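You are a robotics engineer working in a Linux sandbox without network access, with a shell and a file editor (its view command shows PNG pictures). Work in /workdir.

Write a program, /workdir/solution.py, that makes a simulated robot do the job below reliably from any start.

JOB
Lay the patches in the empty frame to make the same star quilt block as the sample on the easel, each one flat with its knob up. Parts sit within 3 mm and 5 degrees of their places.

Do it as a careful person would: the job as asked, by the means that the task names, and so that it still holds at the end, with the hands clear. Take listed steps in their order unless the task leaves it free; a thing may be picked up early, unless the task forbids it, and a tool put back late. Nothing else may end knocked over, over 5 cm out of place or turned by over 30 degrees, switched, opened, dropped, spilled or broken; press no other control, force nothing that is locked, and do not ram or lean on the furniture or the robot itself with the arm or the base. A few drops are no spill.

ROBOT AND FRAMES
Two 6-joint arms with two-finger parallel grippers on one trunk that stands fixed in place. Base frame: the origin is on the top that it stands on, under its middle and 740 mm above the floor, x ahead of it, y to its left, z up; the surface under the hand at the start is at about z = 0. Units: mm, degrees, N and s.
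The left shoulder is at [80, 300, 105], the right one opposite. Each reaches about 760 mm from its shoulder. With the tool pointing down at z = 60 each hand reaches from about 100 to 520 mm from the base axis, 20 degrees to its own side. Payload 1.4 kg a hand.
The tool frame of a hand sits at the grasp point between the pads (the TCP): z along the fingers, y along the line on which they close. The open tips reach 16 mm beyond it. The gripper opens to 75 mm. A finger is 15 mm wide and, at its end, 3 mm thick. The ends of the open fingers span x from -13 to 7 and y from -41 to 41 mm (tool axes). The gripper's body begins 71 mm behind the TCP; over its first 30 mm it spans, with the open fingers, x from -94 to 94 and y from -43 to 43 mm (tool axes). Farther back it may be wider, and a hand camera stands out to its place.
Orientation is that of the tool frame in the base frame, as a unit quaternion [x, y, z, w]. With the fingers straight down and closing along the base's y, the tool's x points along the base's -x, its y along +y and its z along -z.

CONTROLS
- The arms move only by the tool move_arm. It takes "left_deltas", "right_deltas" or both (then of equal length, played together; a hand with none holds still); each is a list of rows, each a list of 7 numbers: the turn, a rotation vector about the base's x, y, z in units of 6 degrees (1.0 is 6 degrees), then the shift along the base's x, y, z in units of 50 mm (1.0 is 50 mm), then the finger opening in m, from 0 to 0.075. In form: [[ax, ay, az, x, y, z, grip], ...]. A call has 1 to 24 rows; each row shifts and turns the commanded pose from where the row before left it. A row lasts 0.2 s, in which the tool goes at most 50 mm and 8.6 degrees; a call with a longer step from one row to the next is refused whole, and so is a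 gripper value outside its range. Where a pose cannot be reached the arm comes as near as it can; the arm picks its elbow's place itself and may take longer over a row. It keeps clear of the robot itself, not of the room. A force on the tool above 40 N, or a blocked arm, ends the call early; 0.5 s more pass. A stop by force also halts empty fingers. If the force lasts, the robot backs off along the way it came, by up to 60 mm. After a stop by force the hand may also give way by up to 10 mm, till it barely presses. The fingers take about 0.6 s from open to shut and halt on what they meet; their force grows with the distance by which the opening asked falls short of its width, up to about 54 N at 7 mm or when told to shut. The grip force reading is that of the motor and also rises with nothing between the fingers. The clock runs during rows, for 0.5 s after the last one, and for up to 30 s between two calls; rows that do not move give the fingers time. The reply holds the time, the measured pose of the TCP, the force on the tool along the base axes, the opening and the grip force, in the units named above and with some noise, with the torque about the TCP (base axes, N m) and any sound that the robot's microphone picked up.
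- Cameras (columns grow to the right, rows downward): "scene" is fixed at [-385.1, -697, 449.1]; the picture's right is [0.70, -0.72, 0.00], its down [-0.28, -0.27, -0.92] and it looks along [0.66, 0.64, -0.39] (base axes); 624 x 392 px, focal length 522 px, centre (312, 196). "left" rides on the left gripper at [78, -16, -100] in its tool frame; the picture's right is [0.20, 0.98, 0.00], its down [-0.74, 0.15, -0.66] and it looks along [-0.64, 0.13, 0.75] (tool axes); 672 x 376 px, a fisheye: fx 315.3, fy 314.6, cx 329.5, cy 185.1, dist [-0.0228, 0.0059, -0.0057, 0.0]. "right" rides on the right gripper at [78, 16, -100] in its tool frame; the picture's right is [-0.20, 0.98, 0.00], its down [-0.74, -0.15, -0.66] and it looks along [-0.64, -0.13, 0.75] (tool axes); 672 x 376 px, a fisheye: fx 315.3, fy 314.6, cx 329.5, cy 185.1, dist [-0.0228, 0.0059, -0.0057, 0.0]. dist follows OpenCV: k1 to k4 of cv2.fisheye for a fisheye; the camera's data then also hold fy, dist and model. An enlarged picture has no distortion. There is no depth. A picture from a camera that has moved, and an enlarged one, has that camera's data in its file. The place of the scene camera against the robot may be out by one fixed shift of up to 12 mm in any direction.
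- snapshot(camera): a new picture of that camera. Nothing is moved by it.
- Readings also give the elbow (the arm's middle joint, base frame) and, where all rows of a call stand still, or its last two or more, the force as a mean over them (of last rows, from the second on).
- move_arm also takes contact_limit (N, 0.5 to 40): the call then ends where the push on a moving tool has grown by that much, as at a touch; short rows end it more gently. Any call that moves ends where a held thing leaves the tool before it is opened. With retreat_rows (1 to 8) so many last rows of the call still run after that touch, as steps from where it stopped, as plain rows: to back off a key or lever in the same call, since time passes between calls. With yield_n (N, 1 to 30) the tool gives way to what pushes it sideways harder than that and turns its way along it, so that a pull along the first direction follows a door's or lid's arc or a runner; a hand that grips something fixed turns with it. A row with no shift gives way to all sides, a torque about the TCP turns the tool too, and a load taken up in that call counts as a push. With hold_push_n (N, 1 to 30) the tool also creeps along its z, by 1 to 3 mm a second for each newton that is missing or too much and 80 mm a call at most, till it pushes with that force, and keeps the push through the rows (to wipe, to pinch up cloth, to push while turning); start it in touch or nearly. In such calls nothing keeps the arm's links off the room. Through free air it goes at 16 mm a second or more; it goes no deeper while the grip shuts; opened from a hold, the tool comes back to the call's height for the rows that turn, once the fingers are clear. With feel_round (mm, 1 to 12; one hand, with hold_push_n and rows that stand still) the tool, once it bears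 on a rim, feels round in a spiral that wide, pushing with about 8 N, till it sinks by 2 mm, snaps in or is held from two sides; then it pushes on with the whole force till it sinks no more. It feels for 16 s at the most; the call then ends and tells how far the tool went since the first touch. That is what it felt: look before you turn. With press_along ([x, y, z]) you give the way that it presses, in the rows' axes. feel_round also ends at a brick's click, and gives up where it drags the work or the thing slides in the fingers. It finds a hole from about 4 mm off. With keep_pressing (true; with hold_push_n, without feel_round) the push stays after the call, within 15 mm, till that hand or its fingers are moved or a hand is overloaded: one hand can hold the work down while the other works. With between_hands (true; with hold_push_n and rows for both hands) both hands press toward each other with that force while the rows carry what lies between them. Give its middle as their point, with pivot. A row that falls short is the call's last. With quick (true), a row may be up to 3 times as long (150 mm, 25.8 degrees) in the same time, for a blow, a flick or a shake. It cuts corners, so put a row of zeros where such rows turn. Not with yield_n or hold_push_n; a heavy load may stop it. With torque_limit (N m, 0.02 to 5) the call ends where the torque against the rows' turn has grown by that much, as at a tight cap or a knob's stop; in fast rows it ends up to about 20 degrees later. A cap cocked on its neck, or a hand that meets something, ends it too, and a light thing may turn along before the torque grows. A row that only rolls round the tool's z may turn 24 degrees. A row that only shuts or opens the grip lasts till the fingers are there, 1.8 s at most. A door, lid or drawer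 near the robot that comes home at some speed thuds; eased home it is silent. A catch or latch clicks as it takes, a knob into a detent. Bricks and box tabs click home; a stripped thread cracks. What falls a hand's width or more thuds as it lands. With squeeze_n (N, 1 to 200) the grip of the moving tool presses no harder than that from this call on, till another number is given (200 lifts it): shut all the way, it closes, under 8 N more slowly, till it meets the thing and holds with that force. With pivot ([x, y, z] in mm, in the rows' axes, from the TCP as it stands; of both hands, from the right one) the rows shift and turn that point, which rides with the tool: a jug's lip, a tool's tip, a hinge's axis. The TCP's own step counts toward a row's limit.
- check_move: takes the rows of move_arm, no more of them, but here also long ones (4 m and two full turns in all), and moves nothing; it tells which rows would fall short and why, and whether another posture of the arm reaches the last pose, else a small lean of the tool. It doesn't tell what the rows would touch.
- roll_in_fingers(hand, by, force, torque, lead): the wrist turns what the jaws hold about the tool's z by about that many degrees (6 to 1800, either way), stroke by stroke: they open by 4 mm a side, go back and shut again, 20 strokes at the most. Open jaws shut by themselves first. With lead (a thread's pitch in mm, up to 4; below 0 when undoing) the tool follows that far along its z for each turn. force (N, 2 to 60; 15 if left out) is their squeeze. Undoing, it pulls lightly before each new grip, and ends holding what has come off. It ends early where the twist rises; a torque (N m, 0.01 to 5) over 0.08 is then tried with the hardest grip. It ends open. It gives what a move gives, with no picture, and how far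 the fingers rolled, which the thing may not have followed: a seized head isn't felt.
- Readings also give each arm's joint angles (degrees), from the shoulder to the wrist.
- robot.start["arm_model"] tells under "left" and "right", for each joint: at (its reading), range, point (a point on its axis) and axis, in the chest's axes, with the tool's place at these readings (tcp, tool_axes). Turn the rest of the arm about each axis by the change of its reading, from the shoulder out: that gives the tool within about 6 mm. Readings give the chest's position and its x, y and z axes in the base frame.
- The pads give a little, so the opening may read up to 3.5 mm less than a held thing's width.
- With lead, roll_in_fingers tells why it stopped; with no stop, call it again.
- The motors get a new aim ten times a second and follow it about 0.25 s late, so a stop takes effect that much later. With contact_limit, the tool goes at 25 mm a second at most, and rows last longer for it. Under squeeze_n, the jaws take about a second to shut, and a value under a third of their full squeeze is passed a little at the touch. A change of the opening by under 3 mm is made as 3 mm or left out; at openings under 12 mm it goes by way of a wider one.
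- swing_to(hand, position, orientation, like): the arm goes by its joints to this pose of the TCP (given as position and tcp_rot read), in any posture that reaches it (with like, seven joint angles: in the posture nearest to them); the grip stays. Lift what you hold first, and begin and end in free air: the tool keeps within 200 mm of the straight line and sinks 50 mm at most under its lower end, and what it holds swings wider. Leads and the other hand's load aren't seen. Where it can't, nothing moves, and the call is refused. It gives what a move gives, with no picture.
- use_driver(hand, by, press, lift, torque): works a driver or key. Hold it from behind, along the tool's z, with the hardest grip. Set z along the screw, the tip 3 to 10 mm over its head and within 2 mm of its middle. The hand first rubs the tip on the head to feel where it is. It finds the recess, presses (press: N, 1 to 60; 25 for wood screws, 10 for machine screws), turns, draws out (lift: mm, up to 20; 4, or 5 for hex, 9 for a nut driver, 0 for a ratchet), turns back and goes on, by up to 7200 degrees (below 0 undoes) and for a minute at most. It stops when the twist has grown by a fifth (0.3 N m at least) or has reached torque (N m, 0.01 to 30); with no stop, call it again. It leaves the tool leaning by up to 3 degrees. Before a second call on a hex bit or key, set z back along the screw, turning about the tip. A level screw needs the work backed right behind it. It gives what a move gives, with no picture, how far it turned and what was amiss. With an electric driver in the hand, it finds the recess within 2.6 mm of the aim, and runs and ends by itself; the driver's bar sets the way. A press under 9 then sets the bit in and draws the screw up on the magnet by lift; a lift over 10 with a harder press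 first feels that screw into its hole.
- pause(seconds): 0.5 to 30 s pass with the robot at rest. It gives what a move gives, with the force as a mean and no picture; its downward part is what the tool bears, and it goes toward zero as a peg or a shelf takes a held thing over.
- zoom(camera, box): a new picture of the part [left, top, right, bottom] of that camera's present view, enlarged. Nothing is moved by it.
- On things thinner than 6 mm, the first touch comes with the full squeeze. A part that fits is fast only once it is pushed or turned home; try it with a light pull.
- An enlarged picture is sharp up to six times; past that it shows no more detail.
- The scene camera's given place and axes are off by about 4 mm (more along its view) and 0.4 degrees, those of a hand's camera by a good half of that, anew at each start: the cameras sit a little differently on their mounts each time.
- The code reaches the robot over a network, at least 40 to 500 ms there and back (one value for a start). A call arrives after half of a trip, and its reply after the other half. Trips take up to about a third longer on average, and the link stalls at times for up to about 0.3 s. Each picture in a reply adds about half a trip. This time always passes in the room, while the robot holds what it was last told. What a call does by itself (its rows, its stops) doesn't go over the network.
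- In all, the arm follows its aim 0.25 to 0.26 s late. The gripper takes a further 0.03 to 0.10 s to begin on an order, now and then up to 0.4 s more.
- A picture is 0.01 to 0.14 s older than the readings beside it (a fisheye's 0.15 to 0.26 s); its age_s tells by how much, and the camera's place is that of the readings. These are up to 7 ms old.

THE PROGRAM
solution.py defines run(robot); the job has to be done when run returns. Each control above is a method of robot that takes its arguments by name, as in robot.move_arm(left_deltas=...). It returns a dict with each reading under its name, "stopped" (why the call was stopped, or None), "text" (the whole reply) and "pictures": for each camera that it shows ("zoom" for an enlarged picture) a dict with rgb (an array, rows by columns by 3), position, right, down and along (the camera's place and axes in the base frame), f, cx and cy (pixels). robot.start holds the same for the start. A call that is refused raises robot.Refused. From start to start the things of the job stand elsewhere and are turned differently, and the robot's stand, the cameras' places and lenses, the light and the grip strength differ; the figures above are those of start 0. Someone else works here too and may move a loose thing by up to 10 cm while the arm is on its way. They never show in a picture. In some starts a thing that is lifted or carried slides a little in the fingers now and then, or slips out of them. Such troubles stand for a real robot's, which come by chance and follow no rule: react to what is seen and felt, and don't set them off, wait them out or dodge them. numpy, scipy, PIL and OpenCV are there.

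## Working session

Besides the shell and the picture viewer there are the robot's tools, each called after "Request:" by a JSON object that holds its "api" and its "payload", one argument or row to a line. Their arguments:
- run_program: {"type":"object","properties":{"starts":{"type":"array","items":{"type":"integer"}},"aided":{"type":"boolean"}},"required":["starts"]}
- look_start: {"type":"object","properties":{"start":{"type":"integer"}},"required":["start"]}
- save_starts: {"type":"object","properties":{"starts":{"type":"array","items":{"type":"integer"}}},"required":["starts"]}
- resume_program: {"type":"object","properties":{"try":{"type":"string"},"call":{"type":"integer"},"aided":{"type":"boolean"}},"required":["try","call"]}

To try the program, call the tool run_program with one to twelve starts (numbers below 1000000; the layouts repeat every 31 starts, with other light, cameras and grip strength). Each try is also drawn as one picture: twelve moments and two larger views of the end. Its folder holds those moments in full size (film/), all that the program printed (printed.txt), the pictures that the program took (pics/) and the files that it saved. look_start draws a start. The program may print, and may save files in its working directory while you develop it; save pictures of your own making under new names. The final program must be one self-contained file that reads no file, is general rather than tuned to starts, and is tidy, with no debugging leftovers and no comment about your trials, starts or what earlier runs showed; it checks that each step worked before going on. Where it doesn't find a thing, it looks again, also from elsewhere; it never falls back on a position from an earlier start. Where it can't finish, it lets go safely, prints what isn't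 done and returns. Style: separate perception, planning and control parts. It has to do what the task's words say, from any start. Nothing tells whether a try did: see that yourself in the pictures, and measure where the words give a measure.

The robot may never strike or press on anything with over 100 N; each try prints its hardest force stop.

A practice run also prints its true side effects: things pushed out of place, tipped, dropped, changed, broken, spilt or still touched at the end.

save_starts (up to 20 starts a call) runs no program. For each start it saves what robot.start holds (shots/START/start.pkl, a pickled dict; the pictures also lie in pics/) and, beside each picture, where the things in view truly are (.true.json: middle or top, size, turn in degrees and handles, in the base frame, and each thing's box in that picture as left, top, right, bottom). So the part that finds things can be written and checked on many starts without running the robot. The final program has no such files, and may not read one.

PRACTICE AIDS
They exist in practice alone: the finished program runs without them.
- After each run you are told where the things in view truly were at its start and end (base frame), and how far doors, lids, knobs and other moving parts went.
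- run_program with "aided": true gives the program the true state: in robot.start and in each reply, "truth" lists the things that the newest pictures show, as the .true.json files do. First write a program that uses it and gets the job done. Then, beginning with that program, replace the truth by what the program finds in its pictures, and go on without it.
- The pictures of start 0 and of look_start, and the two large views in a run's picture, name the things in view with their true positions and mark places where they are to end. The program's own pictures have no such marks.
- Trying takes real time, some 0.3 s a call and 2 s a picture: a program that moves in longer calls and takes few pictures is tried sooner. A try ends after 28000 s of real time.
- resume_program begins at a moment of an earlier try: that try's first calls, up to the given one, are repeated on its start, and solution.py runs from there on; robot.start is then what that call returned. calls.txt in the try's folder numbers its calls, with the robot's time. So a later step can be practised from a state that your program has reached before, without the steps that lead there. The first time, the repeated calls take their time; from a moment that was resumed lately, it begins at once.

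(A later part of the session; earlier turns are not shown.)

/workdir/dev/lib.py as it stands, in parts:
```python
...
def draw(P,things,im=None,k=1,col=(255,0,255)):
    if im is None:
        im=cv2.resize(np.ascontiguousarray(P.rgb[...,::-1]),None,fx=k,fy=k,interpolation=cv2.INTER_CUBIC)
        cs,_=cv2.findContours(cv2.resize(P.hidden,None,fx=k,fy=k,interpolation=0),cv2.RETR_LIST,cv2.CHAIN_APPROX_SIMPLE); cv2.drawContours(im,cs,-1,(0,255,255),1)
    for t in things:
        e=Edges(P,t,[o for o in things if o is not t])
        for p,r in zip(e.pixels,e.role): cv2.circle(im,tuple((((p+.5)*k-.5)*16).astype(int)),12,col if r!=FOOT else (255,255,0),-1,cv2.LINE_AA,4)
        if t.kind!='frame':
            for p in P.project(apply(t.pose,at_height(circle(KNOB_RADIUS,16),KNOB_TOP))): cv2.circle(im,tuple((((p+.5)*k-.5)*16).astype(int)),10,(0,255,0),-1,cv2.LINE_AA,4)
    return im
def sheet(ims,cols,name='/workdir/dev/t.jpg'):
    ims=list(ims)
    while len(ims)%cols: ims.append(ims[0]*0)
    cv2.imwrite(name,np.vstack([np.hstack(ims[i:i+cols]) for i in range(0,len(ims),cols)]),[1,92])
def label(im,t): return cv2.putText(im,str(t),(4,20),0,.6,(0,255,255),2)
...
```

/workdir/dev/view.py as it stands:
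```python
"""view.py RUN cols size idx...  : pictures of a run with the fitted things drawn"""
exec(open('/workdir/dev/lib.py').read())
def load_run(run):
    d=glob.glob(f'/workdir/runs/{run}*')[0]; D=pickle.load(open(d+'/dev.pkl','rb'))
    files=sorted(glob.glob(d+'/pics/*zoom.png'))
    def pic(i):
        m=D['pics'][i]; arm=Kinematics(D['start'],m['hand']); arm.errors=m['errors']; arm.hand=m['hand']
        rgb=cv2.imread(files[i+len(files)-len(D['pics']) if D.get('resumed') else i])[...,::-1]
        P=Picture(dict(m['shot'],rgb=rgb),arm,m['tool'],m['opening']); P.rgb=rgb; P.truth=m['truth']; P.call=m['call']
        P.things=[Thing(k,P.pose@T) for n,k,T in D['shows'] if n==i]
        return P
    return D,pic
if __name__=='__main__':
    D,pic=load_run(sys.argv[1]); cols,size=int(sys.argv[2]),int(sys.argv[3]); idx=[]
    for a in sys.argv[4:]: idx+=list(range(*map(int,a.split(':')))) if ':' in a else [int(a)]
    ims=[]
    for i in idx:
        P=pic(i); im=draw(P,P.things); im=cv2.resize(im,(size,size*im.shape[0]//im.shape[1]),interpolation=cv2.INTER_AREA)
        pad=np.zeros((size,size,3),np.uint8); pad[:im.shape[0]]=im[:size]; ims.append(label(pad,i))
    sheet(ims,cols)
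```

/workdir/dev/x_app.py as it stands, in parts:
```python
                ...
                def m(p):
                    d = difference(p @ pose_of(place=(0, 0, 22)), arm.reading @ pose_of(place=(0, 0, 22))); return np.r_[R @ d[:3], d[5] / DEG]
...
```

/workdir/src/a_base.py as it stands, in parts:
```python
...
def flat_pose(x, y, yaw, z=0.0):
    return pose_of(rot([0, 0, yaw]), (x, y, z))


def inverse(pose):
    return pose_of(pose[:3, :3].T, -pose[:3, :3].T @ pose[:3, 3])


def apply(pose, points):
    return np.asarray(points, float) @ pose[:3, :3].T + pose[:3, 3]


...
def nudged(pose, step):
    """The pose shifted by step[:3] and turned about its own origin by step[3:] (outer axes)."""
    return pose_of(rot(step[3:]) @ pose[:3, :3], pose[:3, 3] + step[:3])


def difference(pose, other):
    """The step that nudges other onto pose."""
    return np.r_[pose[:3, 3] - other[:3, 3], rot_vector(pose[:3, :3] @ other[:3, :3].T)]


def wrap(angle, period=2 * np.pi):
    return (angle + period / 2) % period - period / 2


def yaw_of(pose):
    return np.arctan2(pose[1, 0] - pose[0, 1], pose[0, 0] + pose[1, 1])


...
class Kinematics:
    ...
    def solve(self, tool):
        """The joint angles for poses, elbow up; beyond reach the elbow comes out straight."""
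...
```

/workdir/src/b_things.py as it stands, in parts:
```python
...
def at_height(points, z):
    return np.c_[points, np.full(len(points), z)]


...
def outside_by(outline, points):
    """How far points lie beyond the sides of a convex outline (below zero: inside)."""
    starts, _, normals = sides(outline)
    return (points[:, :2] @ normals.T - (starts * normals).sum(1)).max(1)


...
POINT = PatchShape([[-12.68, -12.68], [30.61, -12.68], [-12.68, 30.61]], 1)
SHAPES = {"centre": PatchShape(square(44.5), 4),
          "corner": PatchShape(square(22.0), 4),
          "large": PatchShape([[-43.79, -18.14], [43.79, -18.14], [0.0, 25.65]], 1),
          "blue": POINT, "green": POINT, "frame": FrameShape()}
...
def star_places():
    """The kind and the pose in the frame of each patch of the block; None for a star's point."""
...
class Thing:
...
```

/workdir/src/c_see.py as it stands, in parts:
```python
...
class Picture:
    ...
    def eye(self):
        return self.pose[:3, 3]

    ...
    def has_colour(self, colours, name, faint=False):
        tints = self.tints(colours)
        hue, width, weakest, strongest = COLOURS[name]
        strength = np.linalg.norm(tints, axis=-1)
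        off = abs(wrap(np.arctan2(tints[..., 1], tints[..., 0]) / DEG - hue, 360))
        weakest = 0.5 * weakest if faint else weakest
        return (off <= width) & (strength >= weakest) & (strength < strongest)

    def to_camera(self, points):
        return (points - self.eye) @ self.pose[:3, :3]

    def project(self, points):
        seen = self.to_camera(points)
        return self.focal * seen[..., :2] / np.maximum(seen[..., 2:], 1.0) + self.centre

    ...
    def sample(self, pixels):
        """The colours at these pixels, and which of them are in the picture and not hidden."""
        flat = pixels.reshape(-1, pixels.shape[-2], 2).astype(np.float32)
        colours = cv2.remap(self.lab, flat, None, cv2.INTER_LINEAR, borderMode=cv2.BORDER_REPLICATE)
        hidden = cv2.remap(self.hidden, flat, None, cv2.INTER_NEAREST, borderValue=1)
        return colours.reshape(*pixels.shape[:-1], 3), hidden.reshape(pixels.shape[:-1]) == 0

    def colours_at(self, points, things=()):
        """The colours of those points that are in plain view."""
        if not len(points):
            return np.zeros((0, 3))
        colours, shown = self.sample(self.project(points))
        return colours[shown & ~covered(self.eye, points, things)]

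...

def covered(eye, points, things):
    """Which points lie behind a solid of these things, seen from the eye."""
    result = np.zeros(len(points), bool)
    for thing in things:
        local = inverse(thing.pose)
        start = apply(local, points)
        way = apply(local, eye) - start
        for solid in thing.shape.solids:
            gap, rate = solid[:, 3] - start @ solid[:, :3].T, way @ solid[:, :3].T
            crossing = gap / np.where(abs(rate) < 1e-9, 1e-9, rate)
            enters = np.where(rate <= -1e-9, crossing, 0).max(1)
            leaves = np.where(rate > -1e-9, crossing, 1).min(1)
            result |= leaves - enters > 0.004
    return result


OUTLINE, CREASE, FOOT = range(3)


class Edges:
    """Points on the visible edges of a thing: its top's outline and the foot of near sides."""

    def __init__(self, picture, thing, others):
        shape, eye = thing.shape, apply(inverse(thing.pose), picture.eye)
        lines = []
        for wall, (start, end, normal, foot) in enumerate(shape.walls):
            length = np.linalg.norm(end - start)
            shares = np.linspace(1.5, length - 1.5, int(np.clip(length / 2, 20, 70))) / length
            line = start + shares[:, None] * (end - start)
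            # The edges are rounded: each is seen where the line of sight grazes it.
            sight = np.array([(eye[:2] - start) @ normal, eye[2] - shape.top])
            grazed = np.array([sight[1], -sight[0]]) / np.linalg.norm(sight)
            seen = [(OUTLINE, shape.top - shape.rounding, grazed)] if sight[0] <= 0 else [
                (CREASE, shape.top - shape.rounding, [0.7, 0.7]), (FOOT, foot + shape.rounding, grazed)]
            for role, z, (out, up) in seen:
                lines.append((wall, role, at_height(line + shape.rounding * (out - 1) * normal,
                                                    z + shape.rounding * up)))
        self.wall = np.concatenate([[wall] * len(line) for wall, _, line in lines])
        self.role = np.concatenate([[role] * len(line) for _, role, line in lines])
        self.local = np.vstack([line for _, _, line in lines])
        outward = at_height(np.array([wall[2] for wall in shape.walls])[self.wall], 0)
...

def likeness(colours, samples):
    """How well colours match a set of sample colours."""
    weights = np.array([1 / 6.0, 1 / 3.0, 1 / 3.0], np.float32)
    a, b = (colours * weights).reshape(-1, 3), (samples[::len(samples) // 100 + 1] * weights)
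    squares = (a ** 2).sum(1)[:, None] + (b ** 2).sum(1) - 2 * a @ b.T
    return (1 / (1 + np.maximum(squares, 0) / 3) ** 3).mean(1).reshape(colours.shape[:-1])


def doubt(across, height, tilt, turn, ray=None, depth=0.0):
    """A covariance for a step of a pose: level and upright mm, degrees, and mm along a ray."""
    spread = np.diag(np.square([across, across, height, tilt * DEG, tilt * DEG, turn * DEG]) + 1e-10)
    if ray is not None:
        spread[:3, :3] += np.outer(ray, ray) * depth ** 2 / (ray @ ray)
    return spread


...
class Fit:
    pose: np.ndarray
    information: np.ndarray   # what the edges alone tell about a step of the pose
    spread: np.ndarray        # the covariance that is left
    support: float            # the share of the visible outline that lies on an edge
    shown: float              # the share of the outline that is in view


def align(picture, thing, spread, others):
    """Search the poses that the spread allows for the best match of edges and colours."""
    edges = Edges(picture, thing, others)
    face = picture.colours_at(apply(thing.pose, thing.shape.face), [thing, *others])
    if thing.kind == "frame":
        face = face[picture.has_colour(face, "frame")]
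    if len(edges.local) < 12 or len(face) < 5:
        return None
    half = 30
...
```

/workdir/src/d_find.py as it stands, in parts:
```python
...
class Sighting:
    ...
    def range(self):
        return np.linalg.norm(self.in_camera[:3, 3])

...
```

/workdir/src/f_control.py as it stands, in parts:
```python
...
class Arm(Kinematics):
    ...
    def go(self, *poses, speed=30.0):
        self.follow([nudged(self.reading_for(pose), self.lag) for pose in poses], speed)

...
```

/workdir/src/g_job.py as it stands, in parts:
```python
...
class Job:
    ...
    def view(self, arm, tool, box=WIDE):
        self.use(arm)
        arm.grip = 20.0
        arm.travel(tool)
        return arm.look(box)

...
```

View /workdir/dev/t.jpg

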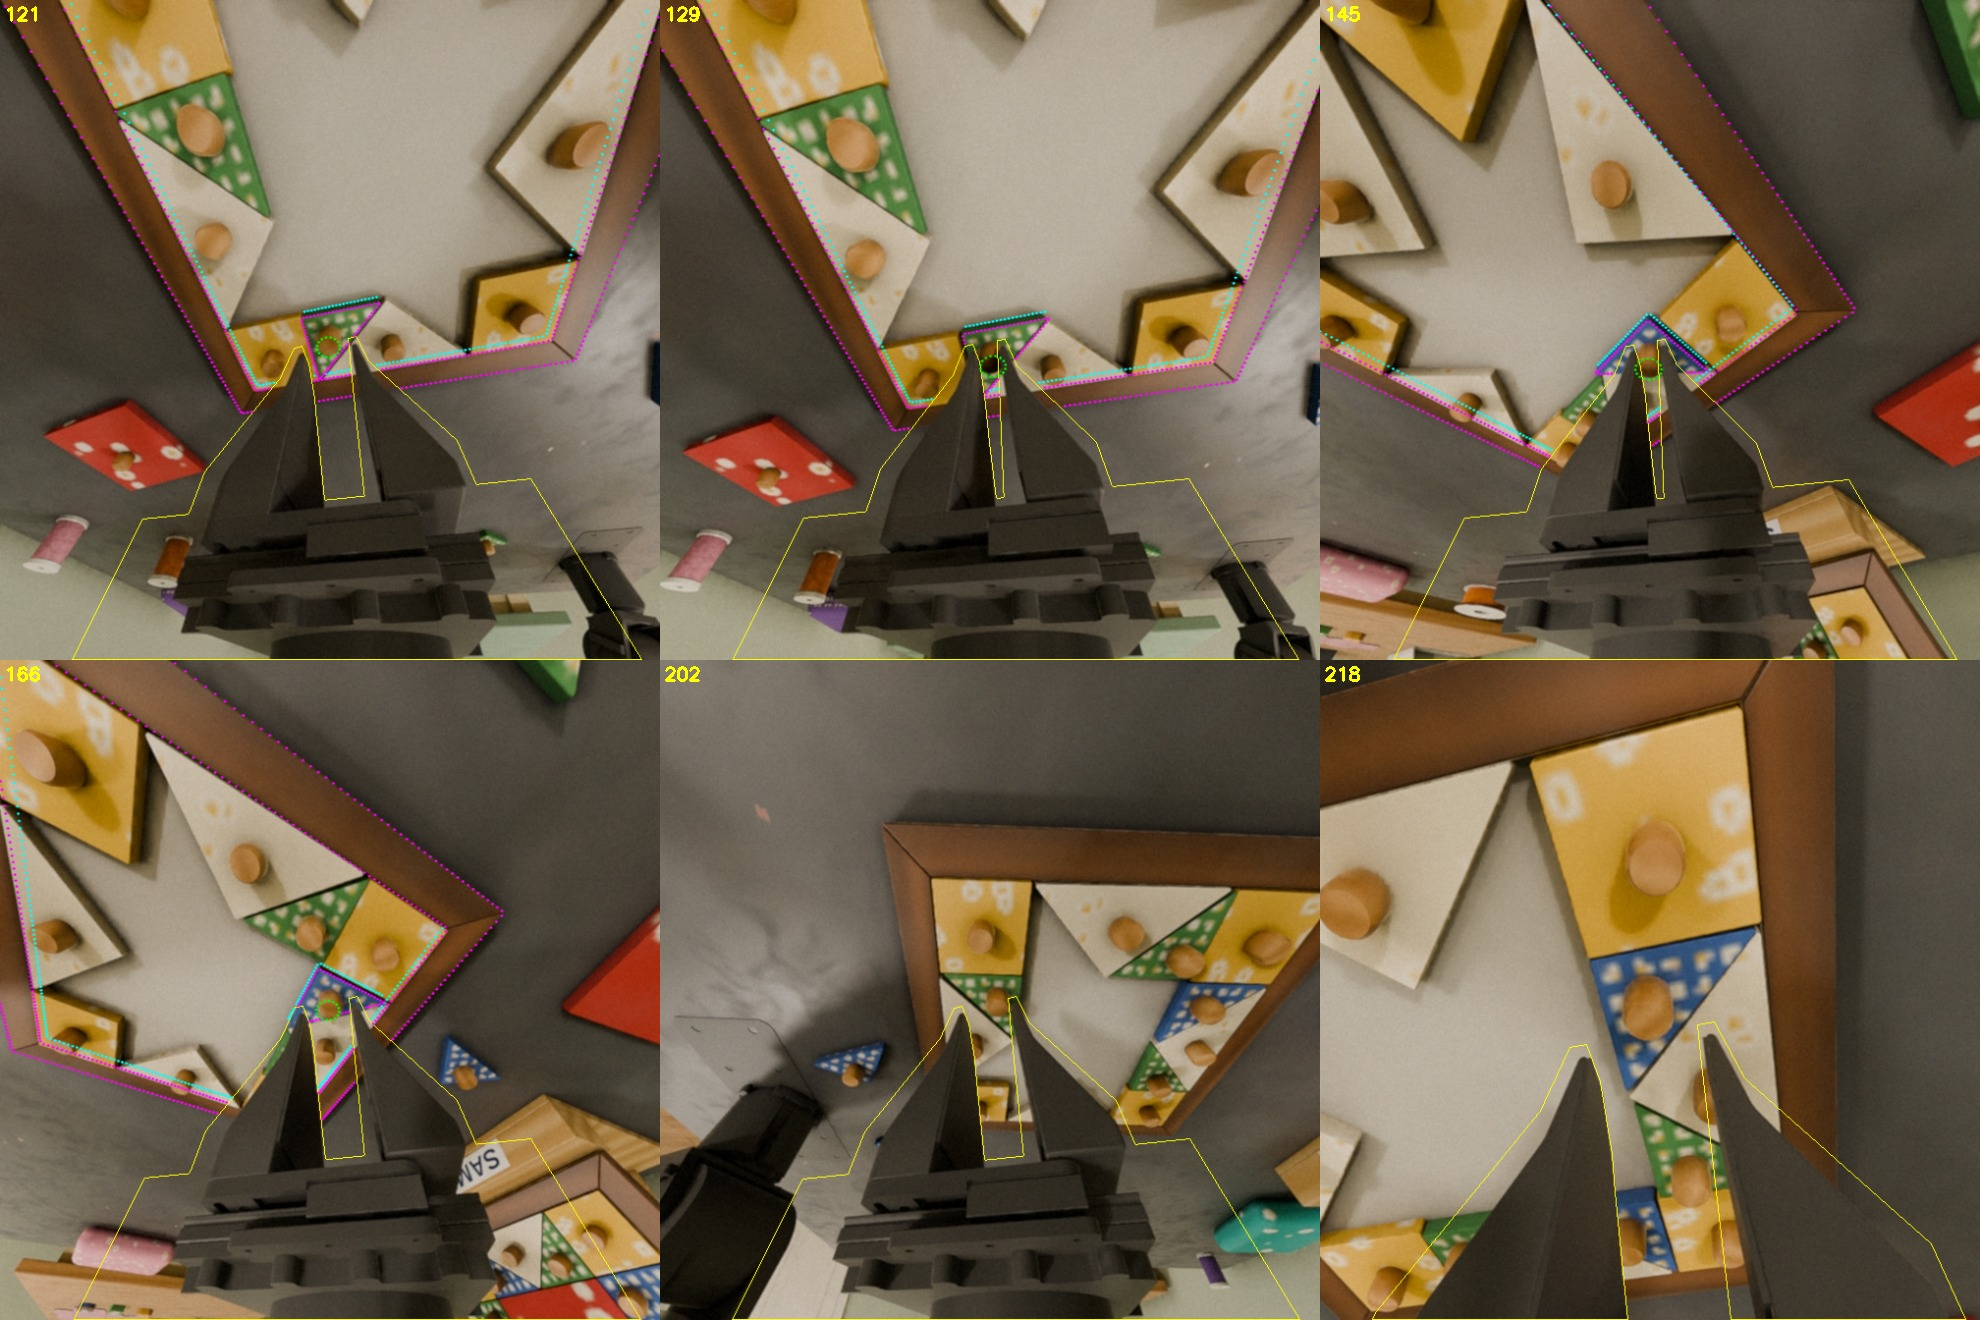

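```bash
cd /workdir && cp -r src /tmp/src_v1 && python3 - <<'EOF'
p='src/c_see.py'; s=open(p).read()
a=s.index('def covered('); b=s.index('def likeness(')
s=s[:a]+'''def covered(eye, points, things):
    """Which points lie behind a solid of these things, seen from the eye."""
    result = np.zeros(len(points), bool)
    rays = (points - eye) / np.linalg.norm(points - eye, axis=1)[:, None]
    for thing in things:
        aside = np.linalg.norm(np.cross(rays, thing.pose[:3, 3] - eye), axis=1)
        near = np.flatnonzero(aside < thing.shape.radius + 2)
        local = inverse(thing.pose)
        start = apply(local, points[near])
        way = apply(local, eye) - start
        for solid in thing.shape.solids if len(near) else ():
            gap, rate = solid[:, 3] - start @ solid[:, :3].T, way @ solid[:, :3].T
            crossing = gap / np.where(abs(rate) < 1e-9, 1e-9, rate)
            enters = np.where(rate <= -1e-9, crossing, 0).max(1)
            leaves = np.where(rate > -1e-9, crossing, 1).min(1)
            result[near] |= leaves - enters > 0.004
    return result


OUTLINE, CREASE, FOOT = range(3)


def edge_points(eye, thing, others):
    """Wall, role, place, outward direction and visibility of points along a thing's edges."""
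    shape, local_eye, lines = thing.shape, apply(inverse(thing.pose), eye), []
    for wall, (start, end, normal, foot) in enumerate(shape.walls):
        length = np.linalg.norm(end - start)
        shares = np.linspace(1.5, length - 1.5, int(np.clip(length / 2, 20, 70))) / length
        line = start + shares[:, None] * (end - start)
        # The edges are rounded: each is seen where the line of sight grazes it.
        sight = np.array([(local_eye[:2] - start) @ normal, local_eye[2] - shape.top])
        grazed = np.array([sight[1], -sight[0]]) / np.linalg.norm(sight)
        seen = [(OUTLINE, shape.top - shape.rounding, grazed)] if sight[0] <= 0 else [
            (CREASE, shape.top - shape.rounding, [0.7, 0.7]), (FOOT, foot + shape.rounding, grazed)]
        for role, z, (out, up) in seen:
            points = at_height(line + shape.rounding * (out - 1) * normal, z + shape.rounding * up)
            lines.append(np.c_[np.tile([wall, role, *normal, 0], (len(line), 1)), points])
    lines = np.vstack(lines)
    points, outward = apply(thing.pose, lines[:, 5:]), lines[:, 2:5] @ thing.pose[:3, :3].T
    shown = ~covered(eye, points + 0.8 * outward, [thing]) & ~covered(eye, points, others)
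    if thing.kind == "frame":
        # A patch beside a rail stands higher, and its edge outshines the rail's.
        for other in others:
            shown &= outside_by(other.shape.outline, apply(inverse(other.pose), points)) > 4
    return lines[:, 0].astype(int), lines[:, 1].astype(int), points, outward, shown


class Edges:
    """Points on the visible edges of things that move as one with the first of them."""

    def __init__(self, picture, parts, others):
        each = [edge_points(picture.eye, part, [o for o in (*parts, *others) if o is not part])
                for part in parts]
        wall, self.role, points, outward, shown = map(np.concatenate, zip(*each))
        self.part = np.repeat(np.arange(len(parts)), [len(lines[0]) for lines in each])
        self.wall, self.local = wall + 8 * self.part, apply(inverse(parts[0].pose), points)
        up = parts[0].pose[:3, 2]
        pixels = picture.project(points)
        along = picture.project(points + np.cross(up, outward)) - pixels
        normals = along[:, ::-1] * [1, -1] / (np.linalg.norm(along, axis=1)[:, None] + 1e-9)
        across = ((picture.project(points + outward) - pixels) * normals).sum(1)
        self.normals = normals * np.sign(across)[:, None]
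        self.side_width = abs(((picture.project(points + 6 * up) - pixels) * normals).sum(1))
        shown &= picture.sample(pixels)[1] & (picture.to_camera(points)[:, 2] > 20)
        self.shown = shown[(self.role != FOOT) & (self.part == 0)].mean()
        for name in ("part", "wall", "role", "local", "normals", "side_width"):
            setattr(self, name, getattr(self, name)[shown])
        self.picture = picture
        self.move_to(parts[0].pose)

    def move_to(self, pose):
        """Set the points' pixels, and their slopes: pixels along the normal per step of the pose."""
        picture, points = self.picture, apply(pose, self.local)
        seen = picture.to_camera(points)
        self.pixels = picture.project(points)
        self.scale = picture.focal / seen[:, 2]
        depth = -(self.normals * seen[:, :2]).sum(1) / seen[:, 2]
        shift = (np.c_[self.normals, depth] * self.scale[:, None]) @ picture.pose[:3, :3].T
        self.slopes = np.c_[shift, np.cross(points - pose[:3, 3], shift)]

    def profiles(self, offsets):
        """Colours across each edge at these pixel offsets, and which of them are in plain view."""
        across = self.pixels[:, None] + offsets[..., None] * self.normals[:, None]
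        along = (self.normals[:, ::-1] * [1, -1] * np.maximum(0.5 * self.scale, 1)[:, None])[:, None]
        colours, shown = self.picture.sample(across)
        mean = (colours + sum(self.picture.sample(across + k * along)[0] for k in (-1, 1))) / 3
        return mean, cv2.erode(shown.astype(np.uint8), np.ones((1, 5), np.uint8)) > 0


'''+s[b:]
a=s.index('def align(')
s=s[:a]+'''def align(picture, parts, spread, others):
    """Search the poses that the spread allows for the best match of edges and colours."""
    edges, half = Edges(picture, parts, others), 30
    if len(edges.local) < 12:
        return None
    index = np.arange(-half, half + 1)
    reach = 2.5 * np.sqrt(np.einsum("ij,jk,ik->i", edges.slopes, spread, edges.slopes)) + 4
    step = np.maximum(reach / half, 0.4)
    colours, shown = edges.profiles(index * step[:, None])
    outer, odds = edges.role != CREASE, np.zeros(shown.shape)
    for number, part in enumerate(parts):
        own = edges.part == number
        face = picture.colours_at(apply(part.pose, part.shape.face), [*parts, *others])
        if part.kind == "frame":
            face = face[picture.has_colour(face, "frame")]
        around = colours[own, -10::3][shown[own, -10::3]]
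        if min(len(face), len(around)) >= 5:
            inside, outside = (likeness(colours[own], samples) + 1e-4 for samples in (face, around))
            odds[own] = np.clip(np.log(inside / outside) / 2, -1, 1)
    odds *= shown * (step / edges.scale)[:, None]
    intrudes = np.cumsum(np.minimum(odds, 0), 1)
    spills = np.cumsum(np.maximum(odds, 0)[:, ::-1], 1)[:, ::-1]
    region = intrudes * (edges.role != FOOT)[:, None] - spills * outer[:, None]
    change = np.linalg.norm(np.gradient(colours, axis=1), axis=2) * shown
    change /= np.minimum(step, 1.5)[:, None]
    evidence = change / (change + 3.0) + 0.5 * np.maximum(region, -4.0)

    # Many random poses slide toward the nearest evidence, which is sharpened as they go.
    rng, rows = np.random.default_rng(0), np.arange(len(evidence))
    root = np.linalg.cholesky(spread)
    slopes = edges.slopes @ root / step[:, None]
    appeal = np.exp(5 * (evidence - evidence.max(1, keepdims=True))) + 1e-6
    tries = np.zeros((1, 6))

    def columns():
        return np.clip(np.rint(tries @ slopes.T).astype(int) + half, 0, 2 * half)

    for blur, fresh in ((7.0, 40), (4.0, 80), (2.5, 160), (1.5, 0), (1.0, 0)):
        tries = np.vstack([tries, 1.2 * rng.standard_normal((fresh, 6))])
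        kernel = np.exp(-0.5 * ((index[:, None] - index) / blur) ** 2)
        wanted = (appeal * index) @ kernel / (appeal @ kernel)
        gain = np.linalg.solve(slopes.T @ slopes + 2 * blur ** 2 * np.eye(6), slopes.T)
        for _ in range(4):
            tries = wanted[rows, columns()] @ gain.T
    smooth = cv2.GaussianBlur(evidence, (0, 0), 0.7, sigmaY=1e-3)
    score = smooth[rows, columns()].sum(1) - 0.7 * (tries ** 2).sum(1)
    return nudged(parts[0].pose, root @ tries[score.argmax()])


def refine(picture, parts, prior, spread, others):
    """Settle a nearly right pose on the nearest edges, to a fraction of a pixel."""
    edges, pose = Edges(picture, parts, others), parts[0].pose
    if len(edges.local) < 12:
        return None
    offsets, rows = np.arange(-10, 11) * 0.5, np.arange(len(edges.local))
    line, top = edges.wall * 3 + edges.role, edges.role != FOOT
    per_line = np.bincount(line)[line]
    stiffness = np.linalg.inv(spread)
    for width in (2.0, 1.5, 1.2):
        colours, shown = edges.profiles(np.tile(offsets, (len(rows), 1)))
        change = np.linalg.norm(np.gradient(colours, axis=1), axis=2)
        # A top ends where its colour is first left; the far side of a seam does not count.
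        away = np.linalg.norm(colours - colours[:, 1:4].mean(1, keepdims=True), axis=2)
        change[top] = np.maximum(np.gradient(away, axis=1), 0.01)[top]
        # Blur mixes light, not lightness, so the true edge lies toward the brighter side.
        light = colours[..., 0] + 16
        change *= 2 * shown * light / light.mean(1, keepdims=True)
        before, here, after = change[:, :-2], change[:, 1:-1], change[:, 2:]
        peaks = (here > before) & (here >= after) & (before > 0) & (after > 0)
        nearest = (peaks * here * np.exp(-0.5 * (offsets[1:-1] / width) ** 2)).argmax(1)
        a, b, c = before[rows, nearest], here[rows, nearest], after[rows, nearest]
        found = offsets[nearest + 1] + np.clip(0.25 * (a - c) / (a - 2 * b + c - 1e-9), -0.5, 0.5)
        strength = peaks[rows, nearest] * b ** 2 / (b ** 2 + 1.5 ** 2)
        # A side seen nearly edge-on merges its two edges into one.
        clear = np.where(edges.role == OUTLINE, 1, np.clip(edges.side_width / 4, 0.1, 1))
        weight = strength * clear * 20.0 / np.maximum(per_line, 15)
        step, offset = np.zeros(6), difference(pose, prior)
        for _ in range(4):
            miss = found - edges.slopes @ step
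            weighted = edges.slopes.T * weight / (1 + (2 * miss / width) ** 2) ** 2
            information = weighted @ edges.slopes
            step = np.linalg.solve(information + stiffness, weighted @ found - stiffness @ offset)
        pose = nudged(pose, step)
        edges.move_to(pose)
    on_edge = (strength > 0.3) & (abs(found - edges.slopes @ step) < 0.8 + 0.15 * edges.scale)
    tops = np.bincount(edges.wall, top)
    hits = np.maximum(np.bincount(edges.wall, on_edge & top), np.bincount(edges.wall, on_edge & ~top))
    return Fit(pose, information, np.minimum(hits, tops).sum() / max(tops.sum(), 1), edges.shown)


def fit(picture, thing, spread, others=(), riders=()):
    """Where the picture shows a thing that is believed to be at its pose, or None.

    Riders lie on the thing and help to place it; others only hide parts of it."""
    def placed(pose):
        move = pose @ inverse(thing.pose)
        return [Thing(part.kind, move @ part.pose) for part in (thing, *riders)]

    pose = thing.pose
    for share in (1.0, 0.5, 0.1):
        pose = align(picture, placed(pose), share * spread, others)
        if pose is None:
            return None
    return refine(picture, placed(pose), thing.pose, spread, others)
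'''
s=s.replace("    spread: np.ndarray        # the covariance that is left\n","")
open(p,'w').write(s)
p='dev/lib.py'; s=open(p).read()
s=s.replace("e=Edges(P,t,[o for o in things if o is not t])","e=Edges(P,[t],[o for o in things if o is not t])")
open(p,'w').write(s)
EOF
cat > dev/t17.py <<'EOF'
# joint re-measurement of the partly filled frame in late pictures of run 014_start14
import sys; sys.argv=['x']; exec(open('dev/view.py').read().split("if __name__")[0])
D,pic=load_run('014_start14')
kinds=[k or ('green' if i%4==3 else 'blue') for i,(k,p) in enumerate(star_places())]; nom=[p for k,p in star_places()]
def near(k,xy): return min((i for i in range(17) if kinds[i]==k),key=lambda i:np.hypot(*(nom[i][:2,3]-xy)))
have=[i for i in range(17) if kinds[i] in('corner','large')]+[near('green',(58,-32)),near('green',(32,58)),near('blue',(58,32)),near('blue',(-32,58))]
laid={i:nom[i].copy() for i in have}
F=[k for k in D['keep'] if k[0]=='chart'][0][2][1]; F=flat_pose(*F[:2,3],wrap(yaw_of(F),np.pi/2))
idx=[217,218,219,220,221,222]; P=[pic(i) for i in idx]
for rnd in range(2):
    res={i:[] for i in have}
    for n,p in zip(idx,P):
        th=lambda f,sel:[Thing(kinds[i],f@laid[i]) for i in sel]
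        t=time.time()
        f=fit(p,Thing('frame',F),doubt(2.5,2.5,.6,.7),th(F,[i for i in have if SHAPES[kinds[i]] is POINT]),th(F,[i for i in have if SHAPES[kinds[i]] is not POINT]))
        f0=fit(p,Thing('frame',F),doubt(2.5,2.5,.6,.7),th(F,have))
        if not f: continue
        print(n,difference(f.pose,F)*[1,1,1,57,57,57],round(f.support,2),round(f.shown,2),'| alone',difference(f0.pose,f.pose)*[1,1,1,57,57,57],round(f0.support,2),round(time.time()-t,1))
        p.things=[Thing('frame',f.pose)]
        for i in have:
            g=fit(p,Thing(kinds[i],f.pose@laid[i]),doubt(1,.3,.2,1.5),th(f.pose,[j for j in have if j!=i]))
            if g and g.shown>.5: res[i].append((difference(inverse(f.pose)@g.pose,nom[i])[[0,1,5]]*[1,1,57],g.support)); p.things.append(Thing(kinds[i],g.pose))
    for i in have:
        if res[i]: m=np.median([r[0] for r in res[i]],0); laid[i]=nudged(nom[i],np.r_[m[:2],0,0,0,m[2]/57])
        if rnd: print(kinds[i][:3],nom[i][:2,3].round(),' '.join(f'({r[0]:.1f} {r[1]:.1f} {r[2]:.1f} s{s:.2f})' for r,s in res[i]))
sheet([label(draw(p,p.things),n) for n,p in zip(idx,P)],3)
EOF
python3 dev/t17.py
```

```text
217 [-2.36  1.46  1.06  0.22  0.68  0.14] 0.89 0.33 | alone [ 0.23 -0.33 -0.67  0.   -0.31  0.  ] 0.99 0.5
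218 [-2.43  1.35  0.16  0.45  0.54 -0.04] 0.75 0.13 | alone [ 0.42 -0.5  -1.18 -0.04 -0.47 -0.09] 0.97 0.3
219 [-0.66  1.81  0.42  0.42  0.29 -0.04] 0.73 0.36 | alone [-0.21 -0.29 -0.9  -0.38 -0.36  0.1 ] 0.99 0.5
220 [-0.31  2.47  1.31  0.14 -0.05  0.07] 0.85 0.39 | alone [-0.04 -0.82 -1.72  0.02 -0.03  0.11] 0.88 0.5
221 [-1.27  2.08  0.66  0.72  0.41  0.38] 0.85 0.44 | alone [ 0.56 -0.16 -1.51 -0.68 -0.11 -0.14] 0.98 0.6
222 [ 0.12  1.18  0.37  0.18  0.63 -0.03] 0.84 0.44 | alone [-0.06 -0.35 -0.7  -0.09 -0.43 -0.  ] 0.98 0.5
217 [-2.28  1.43  1.05  0.23  0.57  0.14] 0.93 0.33 | alone [ 0.15 -0.3  -0.66 -0.   -0.2   0.01] 0.99 0.5
218 [-2.34  1.32  0.35  0.56  0.39  0.02] 0.79 0.13 | alone [ 0.32 -0.47 -1.37 -0.16 -0.31 -0.15] 0.97 0.3
219 [-0.65  1.59  0.54  0.57  0.57  0.15] 0.92 0.36 | alone [-0.21 -0.07 -1.02 -0.53 -0.64 -0.08] 0.99 0.5
220 [-0.34  2.27  0.82  0.23  0.09  0.01] 0.91 0.39 | alone [-0.01 -0.62 -1.22 -0.06 -0.17  0.17] 0.88 0.5
221 [-1.19  2.1   0.44  0.47  0.43  0.28] 0.94 0.44 | alone [ 0.47 -0.18 -1.29 -0.43 -0.12 -0.05] 0.98 0.6
222 [ 0.47  1.23  0.51  0.21  0.43 -0.08] 0.96 0.45 | alone [-0.41 -0.41 -0.84 -0.13 -0.23  0.05] 0.98 0.5
cor [68. 68.] (0.5 0.0 0.0 s1.00) (0.5 -0.1 0.1 s1.00) (0.5 0.0 0.1 s1.00)
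lar [71.  0.] (0.8 -0.1 0.2 s0.96) (0.5 -0.2 -0.1 s0.92) (0.6 -0.1 0.1 s0.91) (0.6 -0.3 -0.1 s0.98)
cor [-68.  68.] (-0.1 0.2 0.2 s1.00) (0.0 0.2 0.2 s1.00) (0.1 0.2 0.1 s1.00) (-0.1 0.2 0.1 s1.00) (0.0 0.2 0.1 s1.00) (-0.3 0.3 0.3 s1.00)
lar [ 0. 71.] (-0.3 0.2 0.4 s0.97) (-0.5 0.1 0.5 s0.99) (-0.4 0.3 0.4 s0.96) (-0.3 0.2 0.4 s0.97) (-0.3 0.2 0.4 s0.95) (-0.3 0.3 0.4 s0.99)
cor [-68. -67.] (-0.2 -0.3 -0.5 s1.00) (-0.2 -0.3 -0.4 s1.00) (-0.2 -0.4 -0.1 s1.00) (-0.3 -0.3 -0.5 s0.99) (-0.1 -0.4 -0.6 s0.97)
lar [-71.   0.] (-1.1 -1.3 0.1 s1.00) (-0.4 -1.2 -0.2 s0.86) (-0.8 -1.1 -0.0 s0.98) (-0.7 -1.1 0.1 s0.92) (-0.8 -1.0 -0.1 s0.96) (-0.7 -0.8 -0.1 s0.91)
cor [ 67. -68.] (-0.1 0.5 -0.1 s0.96) (-0.1 0.3 -0.1 s0.95) (-0.4 0.2 -0.2 s0.97)
lar [ -0. -71.] (-0.5 0.1 -1.0 s0.96) (-0.3 0.1 -0.8 s0.94) (-0.0 0.3 -1.1 s0.83) (-0.0 0.2 -0.9 s0.95) (0.5 0.0 -1.0 s0.97)
gre [ 58. -32.] (1.2 -0.7 -0.2 s0.67) (1.3 -0.7 -0.4 s0.71) (1.1 -1.2 0.0 s0.63)
gre [32. 58.] (0.9 0.9 -0.2 s0.92) (1.6 0.9 -0.2 s0.96) (1.8 0.2 -0.2 s0.62) (1.9 0.4 -0.4 s0.72) (1.0 0.7 0.1 s0.68)
blu [58. 32.] (1.2 1.3 0.6 s0.62) (0.8 1.3 1.0 s0.72) (0.9 0.1 0.3 s0.75)
blu [-32.  58.] (2.1 -0.2 -0.2 s0.91) (-0.4 0.2 -0.4 s0.88) (-1.3 -0.0 0.1 s0.58) (0.1 -0.5 -0.2 s0.57) (1.6 -0.3 -0.0 s0.94) (-1.7 -0.7 0.4 s0.93)
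```

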